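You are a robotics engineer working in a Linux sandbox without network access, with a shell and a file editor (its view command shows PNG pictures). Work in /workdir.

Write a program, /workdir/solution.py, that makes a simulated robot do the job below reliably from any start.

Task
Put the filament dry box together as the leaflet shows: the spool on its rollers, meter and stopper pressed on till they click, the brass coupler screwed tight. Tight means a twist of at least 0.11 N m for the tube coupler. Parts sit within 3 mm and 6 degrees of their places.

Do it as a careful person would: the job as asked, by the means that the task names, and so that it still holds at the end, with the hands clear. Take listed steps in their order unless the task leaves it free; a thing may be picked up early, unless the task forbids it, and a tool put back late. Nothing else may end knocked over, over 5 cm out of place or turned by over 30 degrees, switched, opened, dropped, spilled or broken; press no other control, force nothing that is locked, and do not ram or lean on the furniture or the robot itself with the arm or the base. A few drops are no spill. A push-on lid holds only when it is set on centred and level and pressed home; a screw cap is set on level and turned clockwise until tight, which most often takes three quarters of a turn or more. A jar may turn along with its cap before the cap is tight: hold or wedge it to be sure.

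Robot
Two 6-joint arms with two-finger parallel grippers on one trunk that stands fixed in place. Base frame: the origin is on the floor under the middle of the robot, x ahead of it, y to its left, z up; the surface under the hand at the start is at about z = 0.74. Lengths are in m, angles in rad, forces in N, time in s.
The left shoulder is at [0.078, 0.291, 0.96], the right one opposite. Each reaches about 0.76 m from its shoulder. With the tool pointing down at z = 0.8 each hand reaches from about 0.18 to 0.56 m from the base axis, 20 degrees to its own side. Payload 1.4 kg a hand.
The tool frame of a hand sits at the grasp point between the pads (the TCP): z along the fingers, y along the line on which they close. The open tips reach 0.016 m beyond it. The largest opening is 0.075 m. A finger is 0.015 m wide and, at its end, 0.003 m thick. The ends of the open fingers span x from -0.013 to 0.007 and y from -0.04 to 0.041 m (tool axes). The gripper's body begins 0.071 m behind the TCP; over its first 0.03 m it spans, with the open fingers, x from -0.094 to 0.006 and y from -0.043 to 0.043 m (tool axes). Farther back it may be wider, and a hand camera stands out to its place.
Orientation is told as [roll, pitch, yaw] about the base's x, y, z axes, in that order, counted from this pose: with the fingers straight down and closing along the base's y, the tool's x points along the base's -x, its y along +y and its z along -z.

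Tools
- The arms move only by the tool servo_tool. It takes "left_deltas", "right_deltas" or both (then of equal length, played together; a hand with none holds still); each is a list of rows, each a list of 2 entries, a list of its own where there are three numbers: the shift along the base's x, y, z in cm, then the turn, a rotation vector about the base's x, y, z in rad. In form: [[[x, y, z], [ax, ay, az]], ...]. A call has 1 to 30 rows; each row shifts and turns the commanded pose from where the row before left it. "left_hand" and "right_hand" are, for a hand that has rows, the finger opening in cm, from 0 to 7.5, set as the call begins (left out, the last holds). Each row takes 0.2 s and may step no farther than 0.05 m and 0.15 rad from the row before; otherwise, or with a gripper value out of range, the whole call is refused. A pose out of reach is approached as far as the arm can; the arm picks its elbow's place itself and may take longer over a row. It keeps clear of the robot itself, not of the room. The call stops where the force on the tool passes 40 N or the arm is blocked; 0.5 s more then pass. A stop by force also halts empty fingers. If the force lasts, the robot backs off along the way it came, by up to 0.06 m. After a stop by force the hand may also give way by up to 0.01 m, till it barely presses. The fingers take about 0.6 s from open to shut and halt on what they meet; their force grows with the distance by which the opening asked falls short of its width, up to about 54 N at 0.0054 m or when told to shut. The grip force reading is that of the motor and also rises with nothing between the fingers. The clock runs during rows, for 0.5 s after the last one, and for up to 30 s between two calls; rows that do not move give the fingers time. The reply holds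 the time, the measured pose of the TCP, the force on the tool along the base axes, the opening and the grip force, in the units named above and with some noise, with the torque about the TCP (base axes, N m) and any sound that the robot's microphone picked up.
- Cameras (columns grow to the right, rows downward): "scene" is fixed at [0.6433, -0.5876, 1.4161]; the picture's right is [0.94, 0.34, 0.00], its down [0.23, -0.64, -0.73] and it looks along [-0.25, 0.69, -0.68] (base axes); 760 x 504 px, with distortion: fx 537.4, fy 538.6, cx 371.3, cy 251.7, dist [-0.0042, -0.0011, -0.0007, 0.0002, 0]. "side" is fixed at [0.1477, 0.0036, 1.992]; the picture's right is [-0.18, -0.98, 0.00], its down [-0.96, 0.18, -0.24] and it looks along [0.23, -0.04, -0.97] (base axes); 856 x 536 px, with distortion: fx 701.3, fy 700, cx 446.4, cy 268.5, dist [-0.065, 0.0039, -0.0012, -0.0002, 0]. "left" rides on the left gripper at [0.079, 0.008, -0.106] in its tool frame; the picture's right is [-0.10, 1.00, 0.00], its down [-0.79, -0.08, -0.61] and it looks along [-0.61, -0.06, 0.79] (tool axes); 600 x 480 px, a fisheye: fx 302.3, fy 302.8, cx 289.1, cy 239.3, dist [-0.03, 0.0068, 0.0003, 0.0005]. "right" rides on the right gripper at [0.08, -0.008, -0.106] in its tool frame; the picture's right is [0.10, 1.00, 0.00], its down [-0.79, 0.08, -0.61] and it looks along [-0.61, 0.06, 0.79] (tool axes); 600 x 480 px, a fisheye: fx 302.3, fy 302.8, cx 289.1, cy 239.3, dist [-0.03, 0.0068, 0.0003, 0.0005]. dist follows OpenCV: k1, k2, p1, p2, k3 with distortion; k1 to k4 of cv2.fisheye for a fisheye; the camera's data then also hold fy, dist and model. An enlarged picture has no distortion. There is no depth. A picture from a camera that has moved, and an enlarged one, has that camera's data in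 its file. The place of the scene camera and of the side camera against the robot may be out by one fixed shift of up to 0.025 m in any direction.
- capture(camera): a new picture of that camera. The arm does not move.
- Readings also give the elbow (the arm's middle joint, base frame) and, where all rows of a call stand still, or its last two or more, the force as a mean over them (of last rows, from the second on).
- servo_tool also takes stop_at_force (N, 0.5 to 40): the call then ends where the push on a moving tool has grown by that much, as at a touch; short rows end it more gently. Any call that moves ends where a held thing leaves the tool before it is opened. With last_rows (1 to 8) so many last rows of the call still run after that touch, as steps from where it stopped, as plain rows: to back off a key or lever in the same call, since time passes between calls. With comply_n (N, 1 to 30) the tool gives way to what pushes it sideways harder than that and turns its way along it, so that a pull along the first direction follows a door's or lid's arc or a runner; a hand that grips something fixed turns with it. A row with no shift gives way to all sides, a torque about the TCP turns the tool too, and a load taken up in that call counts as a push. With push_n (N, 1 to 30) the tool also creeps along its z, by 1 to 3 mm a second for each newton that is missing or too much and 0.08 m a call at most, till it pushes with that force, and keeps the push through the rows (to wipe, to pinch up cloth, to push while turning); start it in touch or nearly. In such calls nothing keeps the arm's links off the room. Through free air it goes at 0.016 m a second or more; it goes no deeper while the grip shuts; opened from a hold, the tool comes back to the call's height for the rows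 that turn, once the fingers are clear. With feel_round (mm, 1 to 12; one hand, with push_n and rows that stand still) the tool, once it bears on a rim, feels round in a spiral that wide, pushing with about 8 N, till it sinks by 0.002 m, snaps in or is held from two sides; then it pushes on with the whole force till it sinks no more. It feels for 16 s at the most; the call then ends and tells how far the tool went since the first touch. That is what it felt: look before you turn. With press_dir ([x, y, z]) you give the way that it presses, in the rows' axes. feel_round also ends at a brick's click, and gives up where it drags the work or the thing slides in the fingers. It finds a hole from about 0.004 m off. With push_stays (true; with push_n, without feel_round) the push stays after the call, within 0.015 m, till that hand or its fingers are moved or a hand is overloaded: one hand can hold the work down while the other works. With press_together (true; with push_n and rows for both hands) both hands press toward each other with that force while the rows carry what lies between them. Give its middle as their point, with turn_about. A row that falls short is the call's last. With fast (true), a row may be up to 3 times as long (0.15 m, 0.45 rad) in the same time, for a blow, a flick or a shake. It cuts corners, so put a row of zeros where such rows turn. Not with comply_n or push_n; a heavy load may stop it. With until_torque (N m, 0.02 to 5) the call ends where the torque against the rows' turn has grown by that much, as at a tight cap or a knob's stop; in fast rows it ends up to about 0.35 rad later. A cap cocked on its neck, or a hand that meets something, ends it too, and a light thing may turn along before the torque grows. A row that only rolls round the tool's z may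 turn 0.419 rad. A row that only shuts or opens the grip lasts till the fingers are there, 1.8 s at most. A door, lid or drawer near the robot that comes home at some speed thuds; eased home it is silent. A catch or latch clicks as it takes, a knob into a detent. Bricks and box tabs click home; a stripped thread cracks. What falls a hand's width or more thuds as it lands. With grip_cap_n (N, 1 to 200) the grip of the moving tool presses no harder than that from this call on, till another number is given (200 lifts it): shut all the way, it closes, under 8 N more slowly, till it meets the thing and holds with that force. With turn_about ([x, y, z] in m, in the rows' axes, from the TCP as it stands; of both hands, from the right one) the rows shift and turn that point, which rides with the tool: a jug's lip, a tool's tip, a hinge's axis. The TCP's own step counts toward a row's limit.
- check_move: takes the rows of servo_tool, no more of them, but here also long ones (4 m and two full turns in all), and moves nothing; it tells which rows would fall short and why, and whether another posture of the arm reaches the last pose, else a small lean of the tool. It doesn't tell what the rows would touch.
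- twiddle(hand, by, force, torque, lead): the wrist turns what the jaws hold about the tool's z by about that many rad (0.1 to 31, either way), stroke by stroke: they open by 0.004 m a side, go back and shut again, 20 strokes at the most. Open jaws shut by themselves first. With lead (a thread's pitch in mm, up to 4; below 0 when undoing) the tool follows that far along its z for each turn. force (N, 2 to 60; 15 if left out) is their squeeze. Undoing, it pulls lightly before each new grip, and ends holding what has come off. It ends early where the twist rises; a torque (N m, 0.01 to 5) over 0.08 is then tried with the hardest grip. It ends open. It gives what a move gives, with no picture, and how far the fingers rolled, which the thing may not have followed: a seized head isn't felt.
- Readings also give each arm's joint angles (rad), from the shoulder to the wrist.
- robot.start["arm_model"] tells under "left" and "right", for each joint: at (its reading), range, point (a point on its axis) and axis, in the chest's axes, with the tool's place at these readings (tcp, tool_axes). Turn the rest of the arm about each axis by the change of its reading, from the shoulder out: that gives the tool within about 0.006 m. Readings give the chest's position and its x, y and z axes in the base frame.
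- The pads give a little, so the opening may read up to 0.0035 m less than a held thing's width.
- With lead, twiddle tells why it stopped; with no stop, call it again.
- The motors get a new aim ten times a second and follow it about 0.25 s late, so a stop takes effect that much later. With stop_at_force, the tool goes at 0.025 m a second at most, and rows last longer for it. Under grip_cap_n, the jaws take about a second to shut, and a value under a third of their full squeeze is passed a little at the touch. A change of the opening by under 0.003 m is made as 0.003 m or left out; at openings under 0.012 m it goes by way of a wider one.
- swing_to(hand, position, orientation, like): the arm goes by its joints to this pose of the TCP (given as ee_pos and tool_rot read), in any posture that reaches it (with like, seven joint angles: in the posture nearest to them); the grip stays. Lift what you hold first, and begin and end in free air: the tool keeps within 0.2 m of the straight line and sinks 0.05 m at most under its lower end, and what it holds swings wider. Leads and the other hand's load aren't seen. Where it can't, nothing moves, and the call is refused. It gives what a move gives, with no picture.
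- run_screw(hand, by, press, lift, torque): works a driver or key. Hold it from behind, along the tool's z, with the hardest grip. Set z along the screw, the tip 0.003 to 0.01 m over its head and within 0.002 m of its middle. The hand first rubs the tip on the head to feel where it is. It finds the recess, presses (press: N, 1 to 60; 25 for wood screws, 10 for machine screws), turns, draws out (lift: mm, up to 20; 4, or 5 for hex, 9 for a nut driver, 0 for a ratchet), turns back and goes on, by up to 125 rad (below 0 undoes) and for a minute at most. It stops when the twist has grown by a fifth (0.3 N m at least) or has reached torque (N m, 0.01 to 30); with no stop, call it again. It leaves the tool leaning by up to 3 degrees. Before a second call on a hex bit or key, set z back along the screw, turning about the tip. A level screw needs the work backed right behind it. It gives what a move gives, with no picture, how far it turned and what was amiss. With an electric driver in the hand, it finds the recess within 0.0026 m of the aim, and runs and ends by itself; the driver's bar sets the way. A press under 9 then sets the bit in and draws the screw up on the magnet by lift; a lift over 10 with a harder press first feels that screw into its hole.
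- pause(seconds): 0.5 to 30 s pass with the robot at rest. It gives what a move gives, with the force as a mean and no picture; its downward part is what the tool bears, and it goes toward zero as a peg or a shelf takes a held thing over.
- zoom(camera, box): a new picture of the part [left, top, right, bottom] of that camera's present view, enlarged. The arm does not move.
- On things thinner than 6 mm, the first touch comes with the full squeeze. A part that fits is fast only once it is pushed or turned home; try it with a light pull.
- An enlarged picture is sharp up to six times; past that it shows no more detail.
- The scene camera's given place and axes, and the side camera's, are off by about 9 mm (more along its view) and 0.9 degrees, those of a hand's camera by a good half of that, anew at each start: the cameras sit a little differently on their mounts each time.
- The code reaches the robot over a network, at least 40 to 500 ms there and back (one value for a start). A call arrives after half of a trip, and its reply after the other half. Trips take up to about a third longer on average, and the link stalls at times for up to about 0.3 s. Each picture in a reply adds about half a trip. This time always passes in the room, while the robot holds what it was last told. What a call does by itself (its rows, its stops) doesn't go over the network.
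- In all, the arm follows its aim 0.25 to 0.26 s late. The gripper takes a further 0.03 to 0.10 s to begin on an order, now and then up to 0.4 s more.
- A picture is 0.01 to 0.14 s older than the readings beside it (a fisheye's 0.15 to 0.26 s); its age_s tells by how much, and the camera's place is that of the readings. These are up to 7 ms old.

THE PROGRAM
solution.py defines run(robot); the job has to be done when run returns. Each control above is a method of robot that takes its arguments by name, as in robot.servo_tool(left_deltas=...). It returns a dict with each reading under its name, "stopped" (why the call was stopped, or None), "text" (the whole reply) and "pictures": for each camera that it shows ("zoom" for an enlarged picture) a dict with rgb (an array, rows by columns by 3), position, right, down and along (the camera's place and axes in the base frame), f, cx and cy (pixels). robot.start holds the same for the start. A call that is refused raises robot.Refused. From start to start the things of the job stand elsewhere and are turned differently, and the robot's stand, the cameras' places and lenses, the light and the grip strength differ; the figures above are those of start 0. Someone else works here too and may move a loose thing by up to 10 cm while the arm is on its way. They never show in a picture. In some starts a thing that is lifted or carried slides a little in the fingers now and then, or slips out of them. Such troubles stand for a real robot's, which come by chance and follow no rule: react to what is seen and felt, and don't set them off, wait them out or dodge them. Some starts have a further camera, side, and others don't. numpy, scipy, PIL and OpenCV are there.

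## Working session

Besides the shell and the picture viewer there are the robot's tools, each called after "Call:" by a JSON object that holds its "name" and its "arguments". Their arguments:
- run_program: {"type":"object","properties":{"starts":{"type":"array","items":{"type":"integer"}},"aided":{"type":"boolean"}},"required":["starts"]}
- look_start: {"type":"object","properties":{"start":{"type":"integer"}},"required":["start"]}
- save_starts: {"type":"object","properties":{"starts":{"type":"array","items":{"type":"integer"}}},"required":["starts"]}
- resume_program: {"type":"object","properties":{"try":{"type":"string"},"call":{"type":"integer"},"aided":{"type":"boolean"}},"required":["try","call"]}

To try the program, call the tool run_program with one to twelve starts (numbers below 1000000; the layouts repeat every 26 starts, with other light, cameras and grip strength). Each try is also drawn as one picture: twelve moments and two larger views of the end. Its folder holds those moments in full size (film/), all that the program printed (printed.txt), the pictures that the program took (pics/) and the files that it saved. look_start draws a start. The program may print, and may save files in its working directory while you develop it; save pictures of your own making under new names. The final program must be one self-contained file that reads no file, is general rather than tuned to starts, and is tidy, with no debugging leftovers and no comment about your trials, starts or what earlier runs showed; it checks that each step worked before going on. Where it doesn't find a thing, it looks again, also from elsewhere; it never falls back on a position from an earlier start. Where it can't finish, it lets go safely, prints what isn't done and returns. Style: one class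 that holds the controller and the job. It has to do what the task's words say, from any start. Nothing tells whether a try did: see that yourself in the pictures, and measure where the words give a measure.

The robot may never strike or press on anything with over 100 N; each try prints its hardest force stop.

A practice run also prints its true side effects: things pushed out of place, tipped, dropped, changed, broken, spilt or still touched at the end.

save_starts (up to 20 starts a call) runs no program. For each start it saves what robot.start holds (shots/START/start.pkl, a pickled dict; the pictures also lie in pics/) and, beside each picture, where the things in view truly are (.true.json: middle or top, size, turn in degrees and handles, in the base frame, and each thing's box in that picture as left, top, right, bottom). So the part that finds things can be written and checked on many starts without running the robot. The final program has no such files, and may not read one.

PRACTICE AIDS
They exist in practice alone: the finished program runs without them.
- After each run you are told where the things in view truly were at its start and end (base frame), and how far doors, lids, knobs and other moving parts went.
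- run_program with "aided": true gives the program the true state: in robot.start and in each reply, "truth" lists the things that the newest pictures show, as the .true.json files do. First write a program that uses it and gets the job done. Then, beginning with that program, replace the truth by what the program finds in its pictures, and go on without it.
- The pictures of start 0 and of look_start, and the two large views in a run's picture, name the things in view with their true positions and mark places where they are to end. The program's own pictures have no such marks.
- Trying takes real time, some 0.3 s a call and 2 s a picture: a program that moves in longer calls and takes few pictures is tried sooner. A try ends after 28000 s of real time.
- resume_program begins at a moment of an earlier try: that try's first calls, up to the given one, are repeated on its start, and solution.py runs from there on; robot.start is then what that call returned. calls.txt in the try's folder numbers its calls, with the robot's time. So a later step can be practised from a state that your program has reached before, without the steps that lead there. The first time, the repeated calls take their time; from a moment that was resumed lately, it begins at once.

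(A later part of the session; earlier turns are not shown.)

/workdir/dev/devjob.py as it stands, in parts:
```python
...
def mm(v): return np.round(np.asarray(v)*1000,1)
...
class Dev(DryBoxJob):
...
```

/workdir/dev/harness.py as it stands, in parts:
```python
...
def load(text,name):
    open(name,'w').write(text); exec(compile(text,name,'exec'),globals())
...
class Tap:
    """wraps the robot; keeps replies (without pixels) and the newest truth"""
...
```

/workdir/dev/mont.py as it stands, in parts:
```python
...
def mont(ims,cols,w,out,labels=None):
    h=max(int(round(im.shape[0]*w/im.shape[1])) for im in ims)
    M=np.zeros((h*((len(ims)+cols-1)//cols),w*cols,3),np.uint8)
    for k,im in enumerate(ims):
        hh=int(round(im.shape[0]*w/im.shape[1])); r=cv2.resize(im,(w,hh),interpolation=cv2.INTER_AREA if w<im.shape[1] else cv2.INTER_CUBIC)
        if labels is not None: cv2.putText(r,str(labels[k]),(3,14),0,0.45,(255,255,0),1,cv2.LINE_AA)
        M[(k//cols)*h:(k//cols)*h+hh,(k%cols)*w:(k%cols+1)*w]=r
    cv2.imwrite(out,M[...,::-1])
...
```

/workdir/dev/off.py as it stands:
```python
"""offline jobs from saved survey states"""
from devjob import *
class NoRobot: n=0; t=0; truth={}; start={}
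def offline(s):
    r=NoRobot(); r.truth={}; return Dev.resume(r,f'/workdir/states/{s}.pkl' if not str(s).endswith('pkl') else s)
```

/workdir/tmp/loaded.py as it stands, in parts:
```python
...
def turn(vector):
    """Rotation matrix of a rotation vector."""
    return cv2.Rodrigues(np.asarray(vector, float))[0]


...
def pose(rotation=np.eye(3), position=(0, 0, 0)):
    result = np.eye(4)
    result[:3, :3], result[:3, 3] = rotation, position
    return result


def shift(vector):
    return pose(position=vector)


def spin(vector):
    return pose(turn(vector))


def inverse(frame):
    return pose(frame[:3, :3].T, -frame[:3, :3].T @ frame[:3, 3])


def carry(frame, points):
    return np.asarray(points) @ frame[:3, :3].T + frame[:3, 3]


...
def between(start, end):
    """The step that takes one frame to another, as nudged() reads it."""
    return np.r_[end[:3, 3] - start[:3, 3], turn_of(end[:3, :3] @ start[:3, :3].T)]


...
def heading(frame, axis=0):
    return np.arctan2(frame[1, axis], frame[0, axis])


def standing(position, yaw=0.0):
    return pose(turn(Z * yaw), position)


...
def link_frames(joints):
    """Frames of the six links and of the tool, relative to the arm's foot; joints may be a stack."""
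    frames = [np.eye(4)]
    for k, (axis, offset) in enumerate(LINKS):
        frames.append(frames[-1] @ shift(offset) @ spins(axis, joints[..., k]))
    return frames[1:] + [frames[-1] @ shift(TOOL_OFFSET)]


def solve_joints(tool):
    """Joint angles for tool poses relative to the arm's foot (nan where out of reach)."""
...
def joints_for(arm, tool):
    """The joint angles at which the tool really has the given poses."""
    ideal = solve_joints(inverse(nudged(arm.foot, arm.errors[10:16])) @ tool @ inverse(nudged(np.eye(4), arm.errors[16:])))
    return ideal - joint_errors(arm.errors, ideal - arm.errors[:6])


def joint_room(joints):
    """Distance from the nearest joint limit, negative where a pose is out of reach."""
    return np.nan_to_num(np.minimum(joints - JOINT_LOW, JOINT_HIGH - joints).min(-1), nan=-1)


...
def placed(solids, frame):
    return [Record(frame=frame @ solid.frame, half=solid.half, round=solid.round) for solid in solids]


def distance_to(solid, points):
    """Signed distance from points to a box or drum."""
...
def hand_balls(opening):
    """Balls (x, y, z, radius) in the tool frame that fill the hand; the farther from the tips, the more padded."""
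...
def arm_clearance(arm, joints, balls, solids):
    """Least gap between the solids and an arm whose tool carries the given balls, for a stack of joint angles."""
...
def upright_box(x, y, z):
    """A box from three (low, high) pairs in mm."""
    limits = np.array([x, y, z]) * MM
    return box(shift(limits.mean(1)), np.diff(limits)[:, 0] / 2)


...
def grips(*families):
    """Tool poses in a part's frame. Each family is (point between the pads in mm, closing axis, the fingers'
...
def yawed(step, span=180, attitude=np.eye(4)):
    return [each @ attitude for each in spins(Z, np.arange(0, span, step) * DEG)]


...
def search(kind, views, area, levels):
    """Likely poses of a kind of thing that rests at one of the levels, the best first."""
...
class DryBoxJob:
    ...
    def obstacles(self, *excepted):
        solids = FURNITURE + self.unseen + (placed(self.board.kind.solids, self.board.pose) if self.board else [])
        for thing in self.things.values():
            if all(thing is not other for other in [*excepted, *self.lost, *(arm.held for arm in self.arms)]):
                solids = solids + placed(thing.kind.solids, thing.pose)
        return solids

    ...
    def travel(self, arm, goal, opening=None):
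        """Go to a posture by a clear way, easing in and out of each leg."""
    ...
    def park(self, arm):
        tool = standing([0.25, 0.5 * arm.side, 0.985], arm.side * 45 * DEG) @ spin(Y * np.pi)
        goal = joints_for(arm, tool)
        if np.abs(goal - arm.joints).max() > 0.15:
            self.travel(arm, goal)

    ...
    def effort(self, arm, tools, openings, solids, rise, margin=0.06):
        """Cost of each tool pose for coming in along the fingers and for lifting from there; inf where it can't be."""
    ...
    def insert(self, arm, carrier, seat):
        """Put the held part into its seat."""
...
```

View /workdir/tmp/m.png

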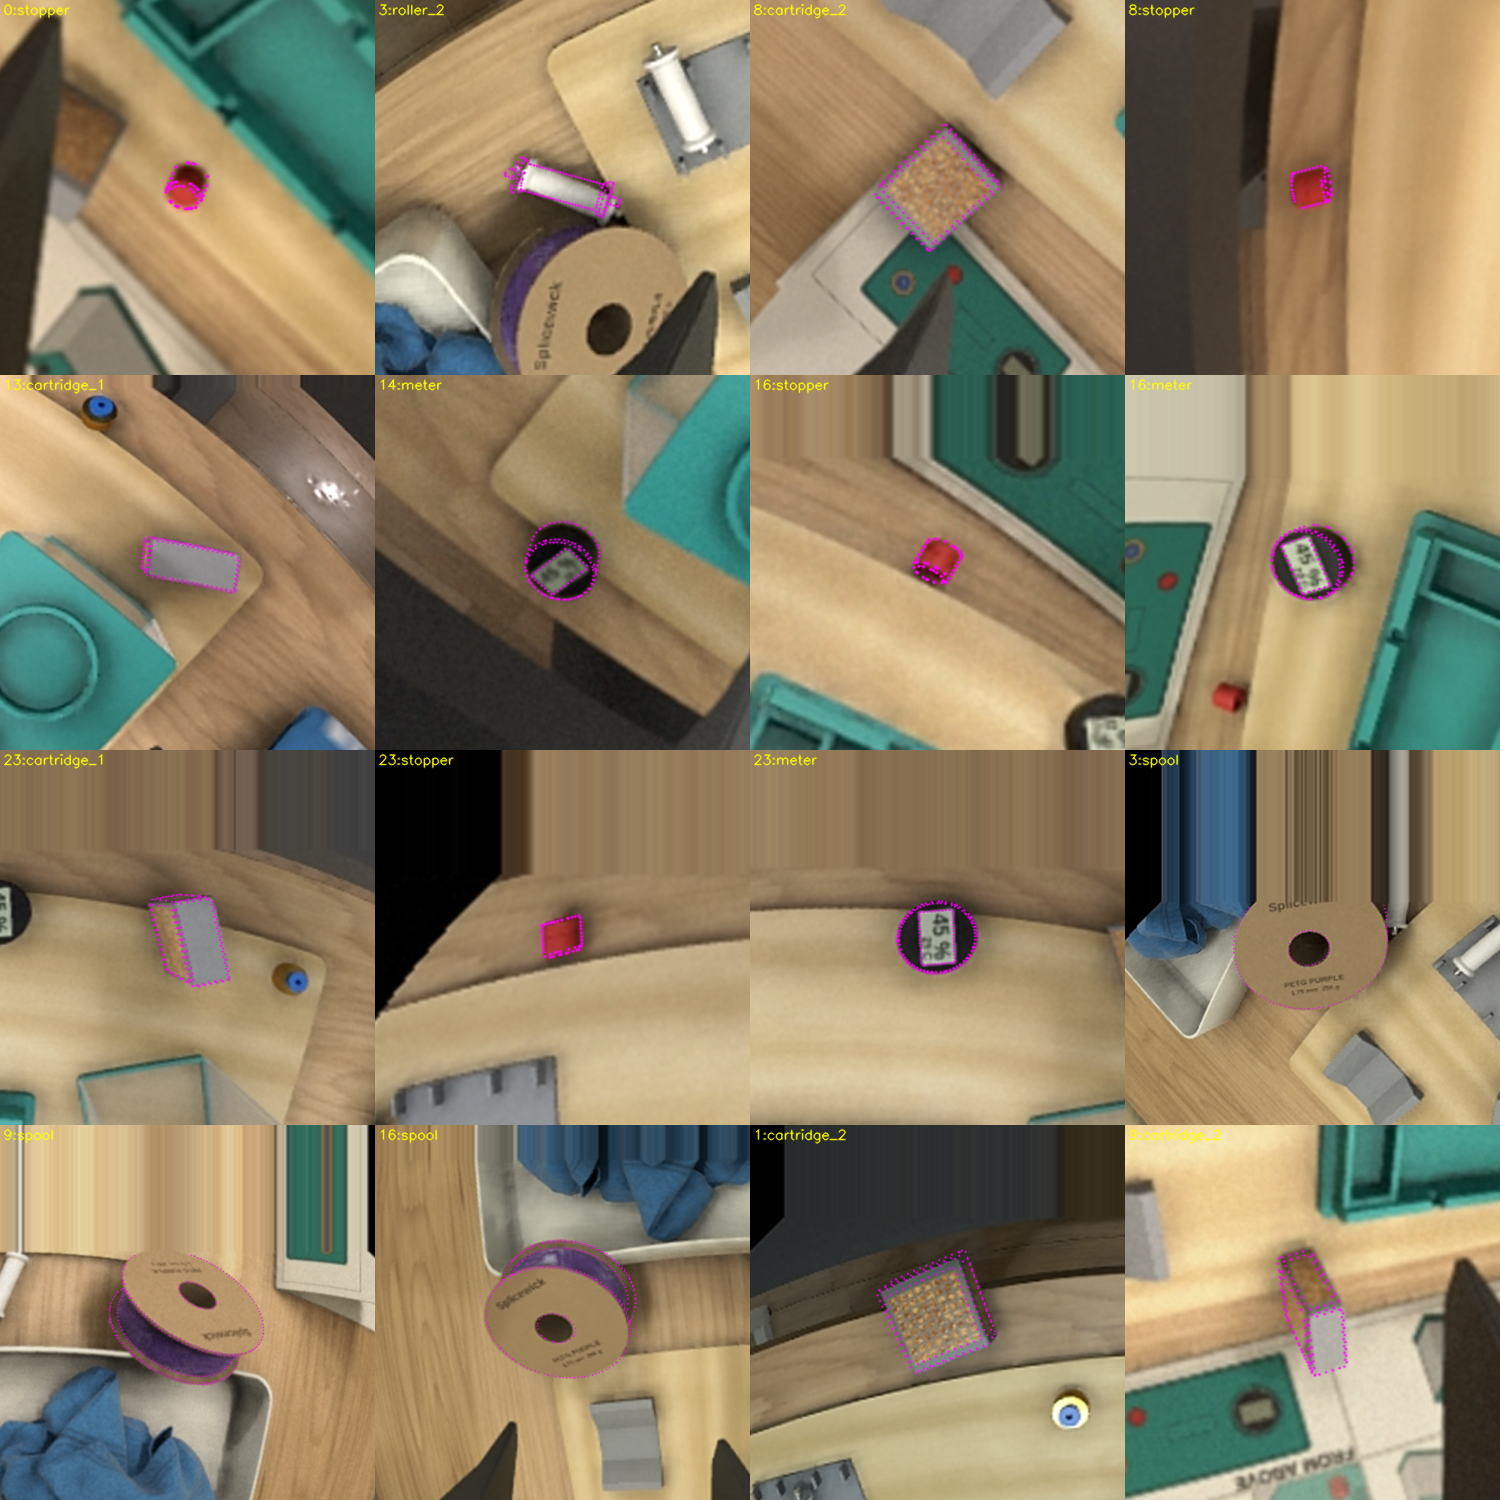

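```bash
cd /workdir; cat > tmp/d2.py <<'E'
import sys,json; sys.path.insert(0,'/workdir/dev')
from off import *
ims=[];names=[]
for s in (3,6,7,9,16):
    for cam in ('scene','side'):
        f=f'shots/{s}/pics/000_{cam}'
        if not os.path.exists(f+'.png'): continue
        T=json.load(open(f+'.true.json')); T=T if isinstance(T,list) else T.get('things',T)
        if cam=='scene': print(s,[(t['name'],t.get('centre'),t.get('size'),t.get('yaw'),t.get('tilt')) for t in T if 'spool' in t['name'] and 'sample' in t['name'] or 'basket' in t['name'] or 'shirt' in t['name'] and 'folded' not in t['name']])
        b=[t for t in T if t['name']=='sample spool']
        if not b: continue
        b=b[0]['box']; im=cv2.imread(f+'.png')[...,::-1]; h=110 if cam=='scene' else 90
        ims.append(cv2.getRectSubPix(im,(2*h,2*h),((b[0]+b[2])/2,(b[1]+b[3])/2))); names.append(f'{s}{cam}')
mont(ims,4,375,'/workdir/tmp/m.png',names)
E
python3 tmp/d2.py
```

```text
3 [('sample spool', [0.441, -0.322, 0.791], [0.12, 0.044, 0.12], 136.0, 70), ('blue t-shirt', [0.487, -0.501, 0.777], None, None, None), ('shirt basket', [0.48, -0.492, 0.77], [0.23, 0.29, 0.06], -90.0, 0)]
6 [('sample spool', [0.4, -0.476, 0.792], [0.12, 0.044, 0.12], 140.0, 67)]
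7 [('sample spool', [0.544, -0.285, 0.794], [0.12, 0.044, 0.12], 176.0, 53), ('blue t-shirt', [0.487, -0.454, 0.776], None, None, None), ('shirt basket', [0.479, -0.444, 0.77], [0.23, 0.29, 0.06], -90.0, 0)]
9 [('sample spool', [0.58, -0.335, 0.795], [0.12, 0.044, 0.12], -163.0, 54)]
16 [('sample spool', [0.561, -0.437, 0.795], [0.12, 0.044, 0.12], 13.0, 53), ('blue t-shirt', [0.488, -0.602, 0.776], None, None, None), ('shirt basket', [0.48, -0.592, 0.77], [0.23, 0.29, 0.06], -90.0, 0)]
```

View /workdir/tmp/m.png

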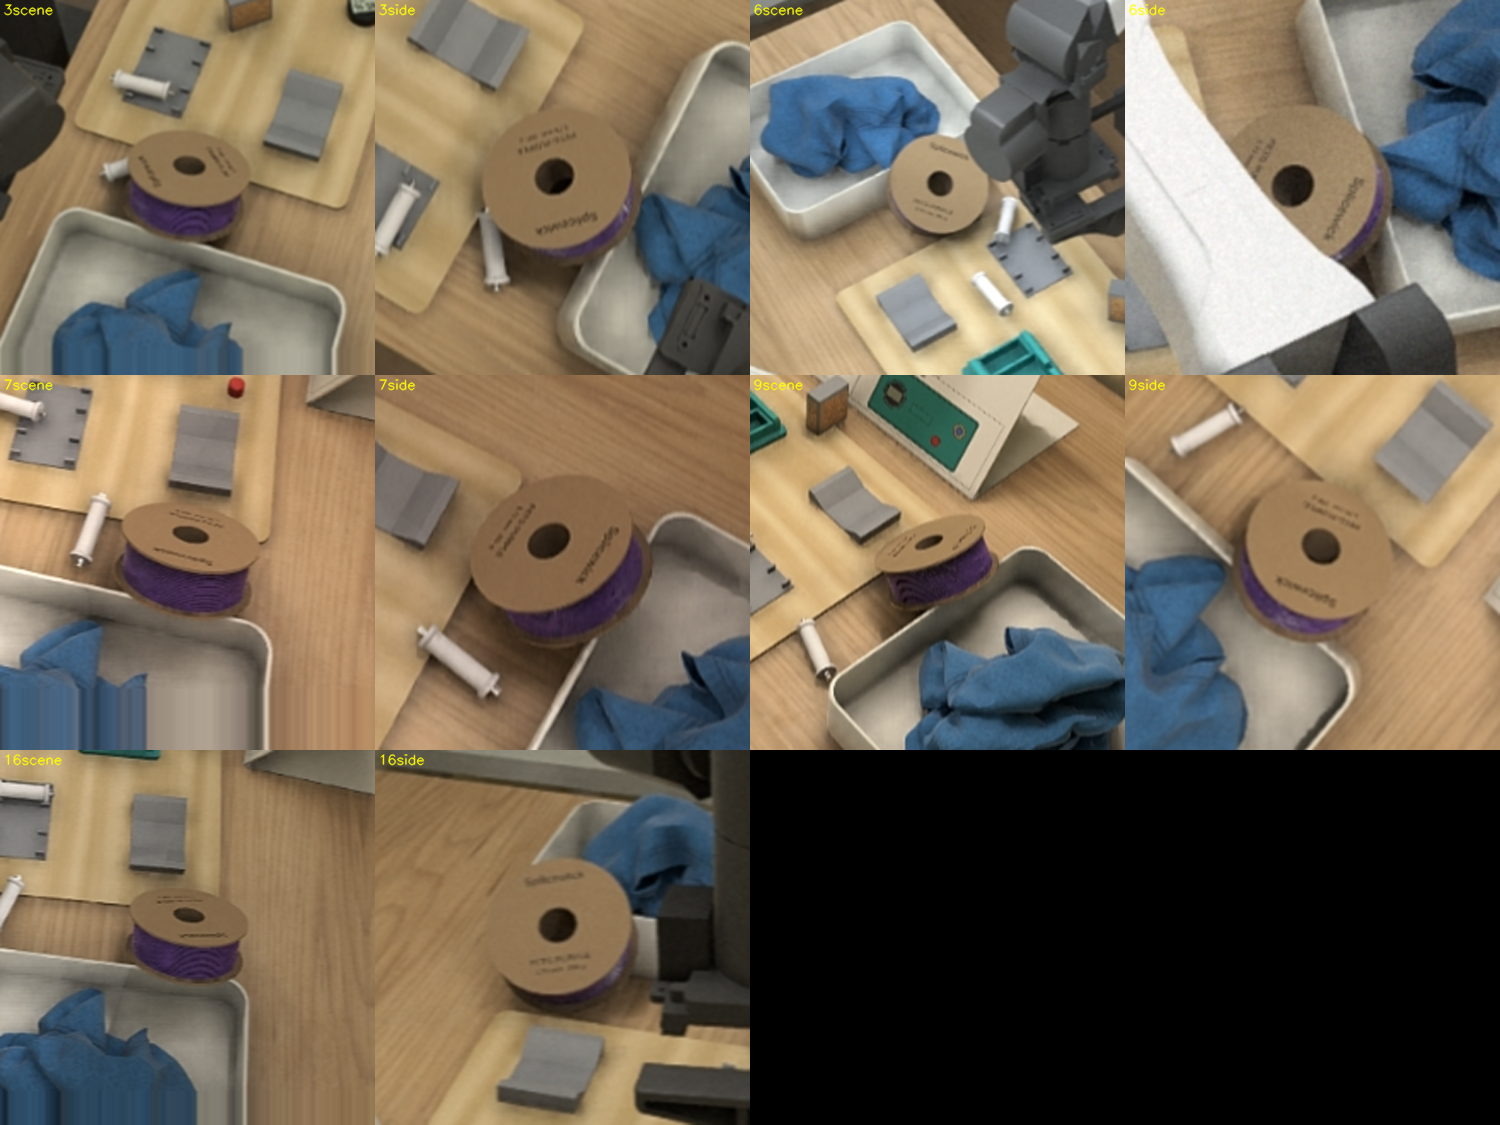

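```bash
cd /workdir; cat > tmp/d3.py <<'E'
import sys; sys.path.insert(0,'/workdir/dev')
from off import *
walls=[upright_box((-145,145),(s*112.5-2.5,s*112.5+2.5),(0,60)) for s in(-1,1)]+[upright_box((s*142.5-2.5,s*142.5+2.5),(-115,115),(0,60)) for s in(-1,1)]
for s in (3,9,16):
    job=offline(s); th=job.things['spool']; b=job.things['basket']; arm=job.arms[1]
    print(s,'spool',mm(th.pose[:3,3]),'basket',mm(b.pose[:3,3]),heading(b.pose)/DEG, 'spool in basket frame',mm((inverse(b.pose)@th.pose)[:3,3]))
    for heap in (60,80,100):
      solids=job.obstacles(th,b)+placed(walls+[upright_box((-105,105),(-75,75),(0,heap))],b.pose)
      for r in (33,45,50,54,57):
        g=grips(((r,0,0),Z,-X,range(-60,61,15),44,0)); turns=np.array(yawed(5,360)+yawed(5,360,spin(X*np.pi)))
        T=((th.pose@turns)[None]@g.tools[:,None]).reshape(-1,4,4); out=[]
        for op in (.064,.054):
            e=job.effort(arm,T,np.full(len(T),op),solids,.03); k=e.argmin(); ok=np.isfinite(e)
            gap=arm_clearance(arm,joints_for(arm,T[ok]),hand_balls(op),solids).max() if ok.any() else np.nan
            out.append(f'n{ok.sum():3d} cost {e[k]:.1f} gap {gap*1000:.1f} dir {T[k][:3,2].round(2).tolist()}' if ok.any() else '-')
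        print('  heap',heap,'r',r,out)
E
python3 tmp/d3.py
```

```text
3 spool [ 440.9 -315.7  792.3] basket [ 485.6 -486.   741.1] 6.3396428333548 spool in basket frame [-26.3 175.3  46.8]
  heap 60 r 33 ['-', '-']
  heap 60 r 45 ['-', '-']
  heap 60 r 50 ['-', '-']
  heap 60 r 54 ['-', '-']
  heap 60 r 57 ['-', '-']
  heap 80 r 33 ['-', '-']
  heap 80 r 45 ['-', '-']
  heap 80 r 50 ['-', '-']
  heap 80 r 54 ['-', '-']
  heap 80 r 57 ['-', '-']
  heap 100 r 33 ['-', '-']
  heap 100 r 45 ['-', '-']
  heap 100 r 50 ['-', '-']
  heap 100 r 54 ['-', '-']
  heap 100 r 57 ['-', '-']
9 spool [ 586.7 -329.   793.5] basket [ 538.8 -484.4  742.4] -0.48506509941023457 spool in basket frame [ 45.2 154.7  55.5]
  heap 60 r 33 ['-', '-']
  heap 60 r 45 ['n 11 cost 2.8 gap 2.3 dir [0.5, 0.67, -0.54]', 'n 14 cost 2.7 gap 2.5 dir [0.58, 0.63, -0.51]']
  heap 60 r 50 ['n 21 cost 2.6 gap 4.3 dir [0.5, 0.67, -0.54]', 'n 21 cost 2.3 gap 6.5 dir [0.58, 0.63, -0.51]']
  heap 60 r 54 ['n 24 cost 2.4 gap 5.6 dir [0.58, 0.63, -0.51]', 'n 24 cost 2.3 gap 9.9 dir [0.5, 0.67, -0.54]']
  heap 60 r 57 ['n 25 cost 2.3 gap 6.3 dir [0.58, 0.63, -0.51]', 'n 26 cost 2.2 gap 11.0 dir [0.5, 0.67, -0.54]']
  heap 80 r 33 ['-', '-']
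  heap 80 r 45 ['-', '-']
  heap 80 r 50 ['-', '-']
  heap 80 r 54 ['-', '-']
  heap 80 r 57 ['-', '-']
  heap 100 r 33 ['-', '-']
  heap 100 r 45 ['-', '-']
  heap 100 r 50 ['-', '-']
  heap 100 r 54 ['-', '-']
  heap 100 r 57 ['-', '-']
16 spool [ 551.8 -436.   795. ] basket [ 470.4 -592.   743.6] 173.90811912260966 spool in basket frame [ -61.2 -162.5   59. ]
  heap 60 r 33 ['-', '-']
  heap 60 r 45 ['-', 'n  2 cost 3.1 gap 0.5 dir [0.67, 0.57, -0.47]']
  heap 60 r 50 ['n  7 cost 2.9 gap 1.7 dir [0.67, 0.57, -0.47]', 'n  9 cost 2.8 gap 2.6 dir [0.67, 0.57, -0.47]']
  heap 60 r 54 ['n 14 cost 2.5 gap 5.2 dir [0.67, 0.57, -0.47]', 'n 13 cost 2.5 gap 5.6 dir [0.67, 0.57, -0.47]']
  heap 60 r 57 ['n 16 cost 2.4 gap 8.0 dir [0.67, 0.57, -0.47]', 'n 15 cost 2.4 gap 8.3 dir [0.67, 0.57, -0.47]']
  heap 80 r 33 ['-', '-']
  heap 80 r 45 ['-', '-']
  heap 80 r 50 ['-', '-']
  heap 80 r 54 ['-', '-']
  heap 80 r 57 ['-', '-']
  heap 100 r 33 ['-', '-']
  heap 100 r 45 ['-', '-']
  heap 100 r 50 ['-', '-']
  heap 100 r 54 ['-', '-']
  heap 100 r 57 ['-', '-']
```

```bash
cd /workdir; cat tmp/stand2.py | head -30; grep -l "robot itself\|robot's own\|its own\|out of reach" runs/*/log.txt; grep -h "robot itself\|robot's own\|its own\|out of reach" runs/*/log.txt | cut -c1-420 | head; python3 - <<'E'
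import json
T=json.load(open('/workdir/shots/16/pics/000_scene.true.json'))
T=T if isinstance(T,list) else T['things']
for t in T:
    if 'spool' in t['name'] or 'basket' in t['name'] or 'shirt' in t['name'] or 'coupler' in t['name']: print(t)
E
ls runs/011_start3 runs/011_start16; tail -3 runs/011_start3/calls.txt | cut -c1-200
```

```text
import sys; sys.path.insert(0,'dev')
from eng import *
V=pickle.load(open('tmp/v8.pkl','rb'))
xs=np.arange(-.2,.25,.002); zs=np.arange(.7,1.0,.002); ys=np.linspace(-.35,.35,24)
P=np.stack(np.meshgrid(xs,ys,zs,indexing='ij'),-1); S=np.zeros((len(xs),len(zs))); N=S+1e-3
for v,s in V:
    g=np.log(cv2.GaussianBlur(v.rgb.astype(np.float32).mean(2),(0,0),1.5)+5); m=np.minimum(np.hypot(cv2.Sobel(g,-1,1,0),cv2.Sobel(g,-1,0,1)),.25)
    v.blockers=[]; Q=P.reshape(-1,3); ok=in_picture(v,Q); px=project(v.lens,carry(inverse(v.pose),Q)).astype(int); ok&=~((px[:,1]>190)&(px[:,0]>90)&(px[:,0]<500))
    val=np.zeros(len(Q)); val[ok]=m[px[ok,1],px[ok,0]]; S+=val.reshape(P.shape[:3]).sum(1); N+=ok.reshape(P.shape[:3]).sum(1)
R=S/(N+20); im=cv2.applyColorMap(np.uint8(np.clip(R/R.max()*255,0,255)).T[::-1],cv2.COLORMAP_VIRIDIS); cv2.imwrite('tmp/m.png',cv2.resize(im,None,fx=4,fy=4))
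from scipy.ndimage import maximum_filter
for i,j in np.argwhere((R==maximum_filter(R,15))&(R>.45*R.max())): print(round(xs[i],3),round(zs[j],3),round(R[i,j],3))
runs/013_start22/log.txt
runs/018_start4/log.txt
runs/019_start13/log.txt
    raise Trouble(f"the {arm.name} arm was stopped ({reply['stopped'] or 'out of reach'})")
    raise Trouble(f"the {arm.name} arm was stopped ({reply['stopped'] or 'out of reach'})")
Trying again: the left arm was stopped (out of reach).
Trying again: the left arm was stopped (out of reach).
{'name': 'spool roller', 'centre': [0.372, -0.274, 0.759], 'size': [0.021, 0.073, 0.021], 'yaw': -89.0, 'tilt': 4, 'foot_top_z': [0.748, 0.771], 'box': [346, 320, 384, 333]}
{'name': 'spool roller', 'centre': [0.369, -0.411, 0.754], 'size': [0.021, 0.073, 0.021], 'yaw': 160.0, 'tilt': 6, 'foot_top_z': [0.739, 0.768], 'box': [341, 376, 366, 413]}
{'name': 'sample spool', 'centre': [0.561, -0.437, 0.795], 'size': [0.12, 0.044, 0.12], 'yaw': 13.0, 'tilt': 53, 'foot_top_z': [0.73, 0.86], 'box': [425, 384, 497, 441]}
{'name': 'tube coupler', 'centre': [0.297, -0.126, 0.755], 'size': [0.022, 0.022, 0.018], 'yaw': -143.0, 'tilt': 0, 'foot_top_z': [0.746, 0.764], 'box': [333, 257, 343, 268]}
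{'name': 'blue t-shirt', 'centre': [0.488, -0.602, 0.776], 'corners': [[0.367, -0.581, 0.745], [0.459, -0.691, 0.762], [0.597, -0.621, 0.78], [0.476, -0.494, 0.758]], 'top_z': 0.844, 'own_corners': [[0.464, -0.63, 0.745], [0.475, -0.571, 0.745], [0.459, -0.512, 0.745], [0.534, -0.647, 0.745]], 'lies_open': 0.19, 'neck': [0.502, -0.576, 0.804], 'box': [338, 443, 471, 512]}
{'name': 'shirt basket', 'centre': [0.48, -0.592, 0.77], 'size': [0.23, 0.29, 0.06], 'yaw': -90.0, 'tilt': 0, 'foot_top_z': [0.74, 0.8], 'box': [312, 418, 497, 512]}
{'name': 'spool cradle', 'centre': [0.529, -0.305, 0.753], 'size': [0.088, 0.06, 0.015], 'yaw': -89.0, 'tilt': 0, 'foot_top_z': [0.746, 0.761], 'box': [427, 328, 461, 376]}
{'name': 'folded blue t-shirt', 'centre': [0.455, 0.345, 0.771], 'size': [0.189, 0.229, 0.021], 'yaw': -89.0, 'tilt': 0, 'foot_top_z': [0.761, 0.782], 'box': [384, 78, 476, 133]}
runs/011_start16:
calls.txt
film.png
ident.pkl
loaded.py
log.txt
printed.txt
solution.py
survey.pkl
tape.pkl
things.pkl

runs/011_start3:
calls.txt
film.png
ident.pkl
loaded.py
log.txt
printed.txt
solution.py
survey.pkl
tape.pkl
things.pkl
49 110.1 s servo_tool
50 110.2 s capture
51 117.0 s servo_tool
```

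```bash
cd /workdir; cp solution.py bak/sol_probe_screw.py; cat > solution.py <<'E'
import sys; sys.path.insert(0,'/workdir/dev')
from devjob import *
def run(robot):
    sys.stdout=open('log.txt','w',buffering=1)
    job=Dev(Tap(robot)); out=[]
    try:
        job.unseen=[]
        arm=job.arms[1]; job.park(job.arms[0])
        job.travel(arm,joints_for(arm,standing([.36,-.1,.95],20*DEG)@spin(Y*np.pi)))
        here=arm.foot@link_frames(arm.command)[-1]; first=True
        for y in (0.03,-.1,-.2):
          for z in (.757,.79,.83,.87,.91):
            for yaw in (0,45,90,135,180,-135,-90,-45):
              for tilt in (0,30):
                if y!=0.03 and z not in(.757,.83): continue
                T=pose(turn(Y*tilt*DEG)@turn(Z*yaw*DEG)@turn(Y*np.pi),[.33,y,z])
                if joint_room(solve_joints(inverse(arm.foot)@T))<.03: continue
                Ts=[shift(-X*.007*k)@T for k in range(29)]
                s=between(here,T); rows=[[list(s[:3]*100),list(s[3:])]]+[[[-.7,0,0],[0,0,0]]]*28
                try: r=robot.check_move(right_deltas=rows)
                except robot.Refused as e: print('refused',e); continue
                if first: print({k:v for k,v in r.items() if k!='pictures'}); first=False
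                out.append((y,z,yaw,tilt,T,r['text'],[float(joint_room(solve_joints(inverse(arm.foot)@t))) for t in Ts]))
        pickle.dump(out,open('probe.pkl','wb'))
    except Exception: traceback.print_exc(file=sys.stdout)
E
```

```text
(no output)
```

Call:
{"name": "run_program", "arguments": {"starts": [8], "aided": true}}

```text
start 8: the program ran to its end; ended at 21 s after 75 calls; force stops 0; side effects: none; picture: runs/023_start8/film.png
truly, at the start (base frame, m): roller base middle [0.385, -0.045, 0.76], turned -88.0 degrees; spool roller middle [0.343, -0.349, 0.753], turned -151.0 degrees; desiccant cartridge middle [0.474, -0.018, 0.775], turned -100.0 degrees; spool roller middle [0.278, -0.387, 0.751], turned 101.0 degrees; desiccant cartridge middle [0.537, -0.189, 0.762], turned 172.0 degrees; sample spool middle [0.433, -0.364, 0.8], turned -79.0 degrees; clear hood middle [0.352, 0.199, 0.829], turned -175.0 degrees; humidity meter middle [0.195, -0.172, 0.752], turned -43.0 degrees; outlet stopper middle [0.184, 0.027, 0.748], turned 101.0 degrees; tube coupler middle [0.219, 0.211, 0.755], turned -39.0 degrees; roller rest middle [0.284, -0.243, 0.752], turned -88.0 degrees; spool cradle middle [0.44, -0.244, 0.753], turned -88.0 degrees; dry box kit board middle [0.355, -0.046, 0.743], turned -88.0 degrees; folded blue t-shirt middle [0.355, 0.395, 0.771], turned -89.0 degrees; folded blue t-shirt middle [0.365, 0.399, 0.75], turned -91.0 degrees; dry box leaflet middle [0.676, -0.023, 0.873], turned -98.0 degrees
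truly, at the end (base frame, m): roller base middle [0.385, -0.045, 0.76], turned -88.0 degrees; spool roller middle [0.343, -0.349, 0.753], turned -151.0 degrees; desiccant cartridge middle [0.474, -0.018, 0.775], turned -100.0 degrees; spool roller middle [0.278, -0.387, 0.751], turned 101.0 degrees; desiccant cartridge middle [0.537, -0.189, 0.762], turned 172.0 degrees; sample spool middle [0.433, -0.364, 0.8], turned -79.0 degrees; clear hood middle [0.352, 0.199, 0.829], turned -175.0 degrees; humidity meter middle [0.195, -0.172, 0.752], turned -43.0 degrees; outlet stopper middle [0.184, 0.027, 0.748], turned 101.0 degrees; tube coupler middle [0.219, 0.211, 0.755], turned -39.0 degrees; dry box kit board middle [0.355, -0.046, 0.743], turned -88.0 degrees; spool cradle middle [0.44, -0.244, 0.753], turned -88.0 degrees; roller rest middle [0.284, -0.243, 0.752], turned -88.0 degrees; folded blue t-shirt middle [0.355, 0.395, 0.771], turned -89.0 degrees; folded blue t-shirt middle [0.365, 0.399, 0.75], turned -91.0 degrees; dry box leaflet middle [0.676, -0.023, 0.873], turned -98.0 degrees
```

```bash
cd /workdir; cut -c1-900 runs/023_start8/log.txt | head -5; python3 - <<'E'
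import pickle,re,numpy as np
o=pickle.load(open('/workdir/runs/023_start8/probe.pkl','rb'))
print(len(o))
for y,z,yaw,tilt,T,text,rooms in o[:6]: print(y,z,yaw,tilt,text[:500].replace('\n',' | '))
E
```

```text
{'stopped': None, 'text': "right hand would fall short: row 25, 26, 27, 28, 29 (row 25: the arm would meet the robot's body; short by 0.01 m and 0.0 rad; no clear posture reaches the last pose from here)", 'right hand would fall short': "row 25, 26, 27, 28, 29 (row 25: the arm would meet the robot's body; short by 0.01 m and 0.0 rad; no clear posture reaches the last pose from here)", 'truth': [{'name': 'roller base', 'centre': [0.385, -0.045, 0.76], 'size': [0.204, 0.096, 0.029], 'yaw': -88.0, 'tilt': 0, 'foot_top_z': [0.746, 0.775]}, {'name': 'spool roller', 'centre': [0.343, -0.349, 0.753], 'size': [0.021, 0.073, 0.021], 'yaw': -151.0, 'tilt': 13, 'foot_top_z': [0.737, 0.77]}, {'name': 'desiccant cartridge', 'centre': [0.474, -0.018, 0.775], 'size': [0.022, 0.05, 0.058], 'yaw': -100.0, 'tilt': 0, 'foot_top_z': [0.746, 0.804]}, {'name': 'spool roller', 'centre': [0.278, -0.387, 0.751],
73
0.03 0.757 0 0 right hand would fall short: row 25, 26, 27, 28, 29 (row 25: the arm would meet the robot's body; short by 0.01 m and 0.0 rad; no clear posture reaches the last pose from here)
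0.03 0.757 45 0 right hand would fall short: row 19, 20, 21, 22, 23, 24, 25, 26, 27, 28, 29 (row 19: the arm would meet the robot's body; short by 0.009 m and 0.0 rad; no clear posture reaches the last pose from here)
0.03 0.757 90 0 right hand would fall short: row 17, 18, 19, 20, 21, 22, 23, 24, 25, 26, 27, 28, 29 (row 17: the arm would meet the robot's body; short by 0.01 m and 0.0 rad; no clear posture reaches the last pose from here)
0.03 0.757 135 0 right hand would fall short: row 10, 11, 12, 13, 14, 15, 16, 17, 18, 19, 20, 21, 22, 23, 24, 25, 26, 27, 28, 29 (row 10: the arm would meet the robot's body; short by 0.008 m and 0.0 rad; no clear posture reaches the last pose from here)
0.03 0.757 135 30 right hand would fall short: row 16, 17, 18, 19, 20, 21, 22, 23, 24, 25, 26, 27, 28, 29 (row 16: the arm would meet the robot's body; short by 0.007 m and 0.0 rad; no clear posture reaches the last pose from here)
0.03 0.757 -45 0 right hand would fall short: row 19, 20, 21, 22, 23, 24, 25, 26, 27, 28, 29 (row 19: the arm would meet the robot's body; short by 0.008 m and 0.0 rad; no clear posture reaches the last pose from here)
```

```bash
cd /workdir; cat > tmp/k2.py <<'E'
import sys,re; sys.path.insert(0,'/workdir/dev')
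from off import *
o=pickle.load(open('/workdir/runs/023_start8/probe.pkl','rb')); job=offline(8); arm=job.arms[1]; arm.errors=arm.errors*0
slab_=[upright_box((-100,160),(-420,420),(790,855))]; B=hand_balls(.075)
for y,z,yaw,tilt,T,text,rooms in o:
    m=re.search(r'\(row (\d+): (.*?);( short by ([\d.]+) m)?',text)
    if not m: print(y,z,yaw,tilt,'free'); continue
    k=int(m.group(1))-1; x=.33-.007*k+float(m.group(4) or 0); S=shift(X*(x-.33))@T
    d=distance_to(slab_[0],carry(S,B[:,:3]))-B[:,3]; i=d.argmin()
    print(y,z,yaw,tilt,f'x {x*1000:.0f} gap {d[i]*1000:.0f} ball',mm(B[i]).round().astype(int).tolist(),'at',mm(carry(S,B[i,:3])).round().astype(int).tolist()[::2],'' if 'body' in m.group(2) else m.group(2)[:40])
E
python3 tmp/k2.py
```

```text
0.03 0.757 0 0 x 172 gap -12 ball [88, 0, -118, 32] at [84, 875] 
0.03 0.757 45 0 x 213 gap -12 ball [88, 0, -118, 32] at [151, 875] 
0.03 0.757 90 0 x 228 gap -1 ball [-82, 52, -55, 17] at [176, 812] 
0.03 0.757 135 0 x 275 gap 3 ball [-82, 52, -55, 17] at [180, 812] 
0.03 0.757 135 30 x 232 gap -0 ball [-82, 52, -55, 17] at [177, 852] 
0.03 0.757 -45 0 x 212 gap -12 ball [88, 0, -118, 32] at [150, 875] 
0.03 0.757 -45 30 x 187 gap 3 ball [2, -42, -16, 6] at [168, 786] 
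0.03 0.79 0 0 x 172 gap 1 ball [-4, -40, -76, 18] at [176, 866] 
0.03 0.79 45 0 x 213 gap 5 ball [-8, 52, -55, 17] at [182, 845] 
0.03 0.79 90 0 x 228 gap -1 ball [-82, 52, -55, 17] at [176, 845] 
0.03 0.79 135 0 x 275 gap 3 ball [-82, 52, -55, 17] at [180, 845] 
0.03 0.79 -45 0 x 212 gap 4 ball [-8, -52, -55, 17] at [181, 845] 
0.03 0.83 0 0 x 172 gap 4 ball [-1, -45, -28, 9] at [173, 858] 
0.03 0.83 45 0 x 205 gap 5 ball [-1, 45, -28, 9] at [174, 858] 
0.03 0.83 90 0 x 216 gap 3 ball [-46, 45, -28, 9] at [171, 858] 
0.03 0.83 135 0 x 233 gap 1 ball [-46, 45, -28, 9] at [169, 858] 
0.03 0.83 -45 0 x 205 gap 5 ball [-1, -45, -28, 9] at [174, 858] 
0.03 0.87 0 0 x 172 gap 6 ball [5, -39, 14, 2] at [167, 856] 
0.03 0.87 45 0 x 198 gap 5 ball [5, 39, 14, 2] at [167, 856] 
0.03 0.87 90 0 x 206 gap 6 ball [-4, 39, 14, 2] at [167, 856] 
0.03 0.87 135 0 x 199 gap 6 ball [-8, 40, 9, 2] at [165, 861] 
0.03 0.87 -45 0 x 198 gap 5 ball [5, -39, 14, 2] at [167, 856] 
0.03 0.91 0 0 free
0.03 0.91 45 0 free
0.03 0.91 90 0 free
0.03 0.91 135 0 free
0.03 0.91 -45 0 free
-0.1 0.757 0 0 x 172 gap -12 ball [88, 0, -118, 32] at [84, 875] 
-0.1 0.757 0 30 x 151 gap 2 ball [-4, -48, -40, 12] at [174, 790] 
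-0.1 0.757 45 0 x 213 gap -12 ball [88, 0, -118, 32] at [151, 875] 
-0.1 0.757 45 30 x 187 gap 3 ball [2, 42, -16, 6] at [168, 786] 
-0.1 0.757 90 0 x 228 gap -1 ball [-82, 52, -55, 17] at [176, 812] 
-0.1 0.757 90 30 x 198 gap 3 ball [-8, 52, -55, 17] at [180, 831] 
-0.1 0.757 135 0 x 275 gap 3 ball [-82, 52, -55, 17] at [180, 812] 
-0.1 0.757 135 30 x 232 gap -0 ball [-82, 52, -55, 17] at [177, 852] 
-0.1 0.757 -90 30 x 226 gap 30 ball [-20, -41, -6, 4] at [194, 783] joint 6 at its end (1 is at the shoulder
-0.1 0.757 -45 0 x 212 gap -12 ball [88, 0, -118, 32] at [150, 875] 
-0.1 0.757 -45 30 x 187 gap 3 ball [2, -42, -16, 6] at [168, 786] 
-0.1 0.83 0 0 x 171 gap 3 ball [-1, -45, -28, 9] at [172, 858] 
-0.1 0.83 0 30 x 179 gap 6 ball [5, -39, 14, 2] at [167, 820] 
-0.1 0.83 45 0 x 204 gap 4 ball [-1, 45, -28, 9] at [173, 858] 
-0.1 0.83 45 30 x 201 gap 5 ball [5, 39, 14, 2] at [167, 833] 
-0.1 0.83 90 0 x 216 gap 3 ball [-46, 45, -28, 9] at [171, 858] 
-0.1 0.83 90 30 x 208 gap 5 ball [-4, 39, 14, 2] at [167, 837] 
-0.1 0.83 135 0 x 233 gap 1 ball [-46, 45, -28, 9] at [169, 858] 
-0.1 0.83 135 30 x 203 gap 5 ball [-20, 41, -6, 4] at [168, 857] 
-0.1 0.83 -90 30 x 226 gap 23 ball [-4, -39, 14, 2] at [185, 837] joint 6 at its end (1 is at the shoulder
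-0.1 0.83 -45 0 x 205 gap 5 ball [-1, -45, -28, 9] at [174, 858] 
-0.1 0.83 -45 30 x 201 gap 5 ball [5, -39, 14, 2] at [167, 833] 
-0.2 0.757 0 0 x 194 gap -12 ball [88, 0, -118, 32] at [106, 875] 
-0.2 0.757 0 30 x 151 gap 2 ball [-4, -48, -40, 12] at [174, 790] 
-0.2 0.757 45 0 x 213 gap -12 ball [88, 0, -118, 32] at [151, 875] 
-0.2 0.757 45 30 x 187 gap 3 ball [2, 42, -16, 6] at [168, 786] 
-0.2 0.757 90 0 x 228 gap -1 ball [-82, 52, -55, 17] at [176, 812] 
-0.2 0.757 90 30 x 198 gap 3 ball [-8, 52, -55, 17] at [180, 831] 
-0.2 0.757 135 0 x 275 gap 3 ball [-82, 52, -55, 17] at [180, 812] 
-0.2 0.757 135 30 x 232 gap -0 ball [-82, 52, -55, 17] at [177, 852] 
-0.2 0.757 -90 0 x 228 gap -1 ball [-82, -52, -55, 17] at [176, 812] 
-0.2 0.757 -90 30 x 197 gap 2 ball [-8, -52, -55, 17] at [180, 831] 
-0.2 0.757 -45 0 x 212 gap -12 ball [88, 0, -118, 32] at [150, 875] 
-0.2 0.757 -45 30 x 187 gap 3 ball [2, -42, -16, 6] at [168, 786] 
-0.2 0.83 0 0 x 172 gap 4 ball [-1, -45, -28, 9] at [173, 858] 
-0.2 0.83 0 30 x 179 gap 6 ball [5, -39, 14, 2] at [167, 820] 
-0.2 0.83 45 0 x 205 gap 5 ball [-1, 45, -28, 9] at [174, 858] 
-0.2 0.83 45 30 x 201 gap 5 ball [5, 39, 14, 2] at [167, 833] 
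-0.2 0.83 90 0 x 216 gap 3 ball [-46, 45, -28, 9] at [171, 858] 
-0.2 0.83 90 30 x 208 gap 5 ball [-4, 39, 14, 2] at [167, 837] 
-0.2 0.83 135 0 x 233 gap 1 ball [-46, 45, -28, 9] at [169, 858] 
-0.2 0.83 135 30 x 203 gap 5 ball [-20, 41, -6, 4] at [168, 857] 
-0.2 0.83 -90 0 x 216 gap 3 ball [-46, -45, -28, 9] at [171, 858] 
-0.2 0.83 -90 30 x 207 gap 4 ball [-4, -39, 14, 2] at [166, 837] 
-0.2 0.83 -45 0 x 205 gap 5 ball [-1, -45, -28, 9] at [174, 858] 
-0.2 0.83 -45 30 x 201 gap 5 ball [5, -39, 14, 2] at [167, 833] 
```

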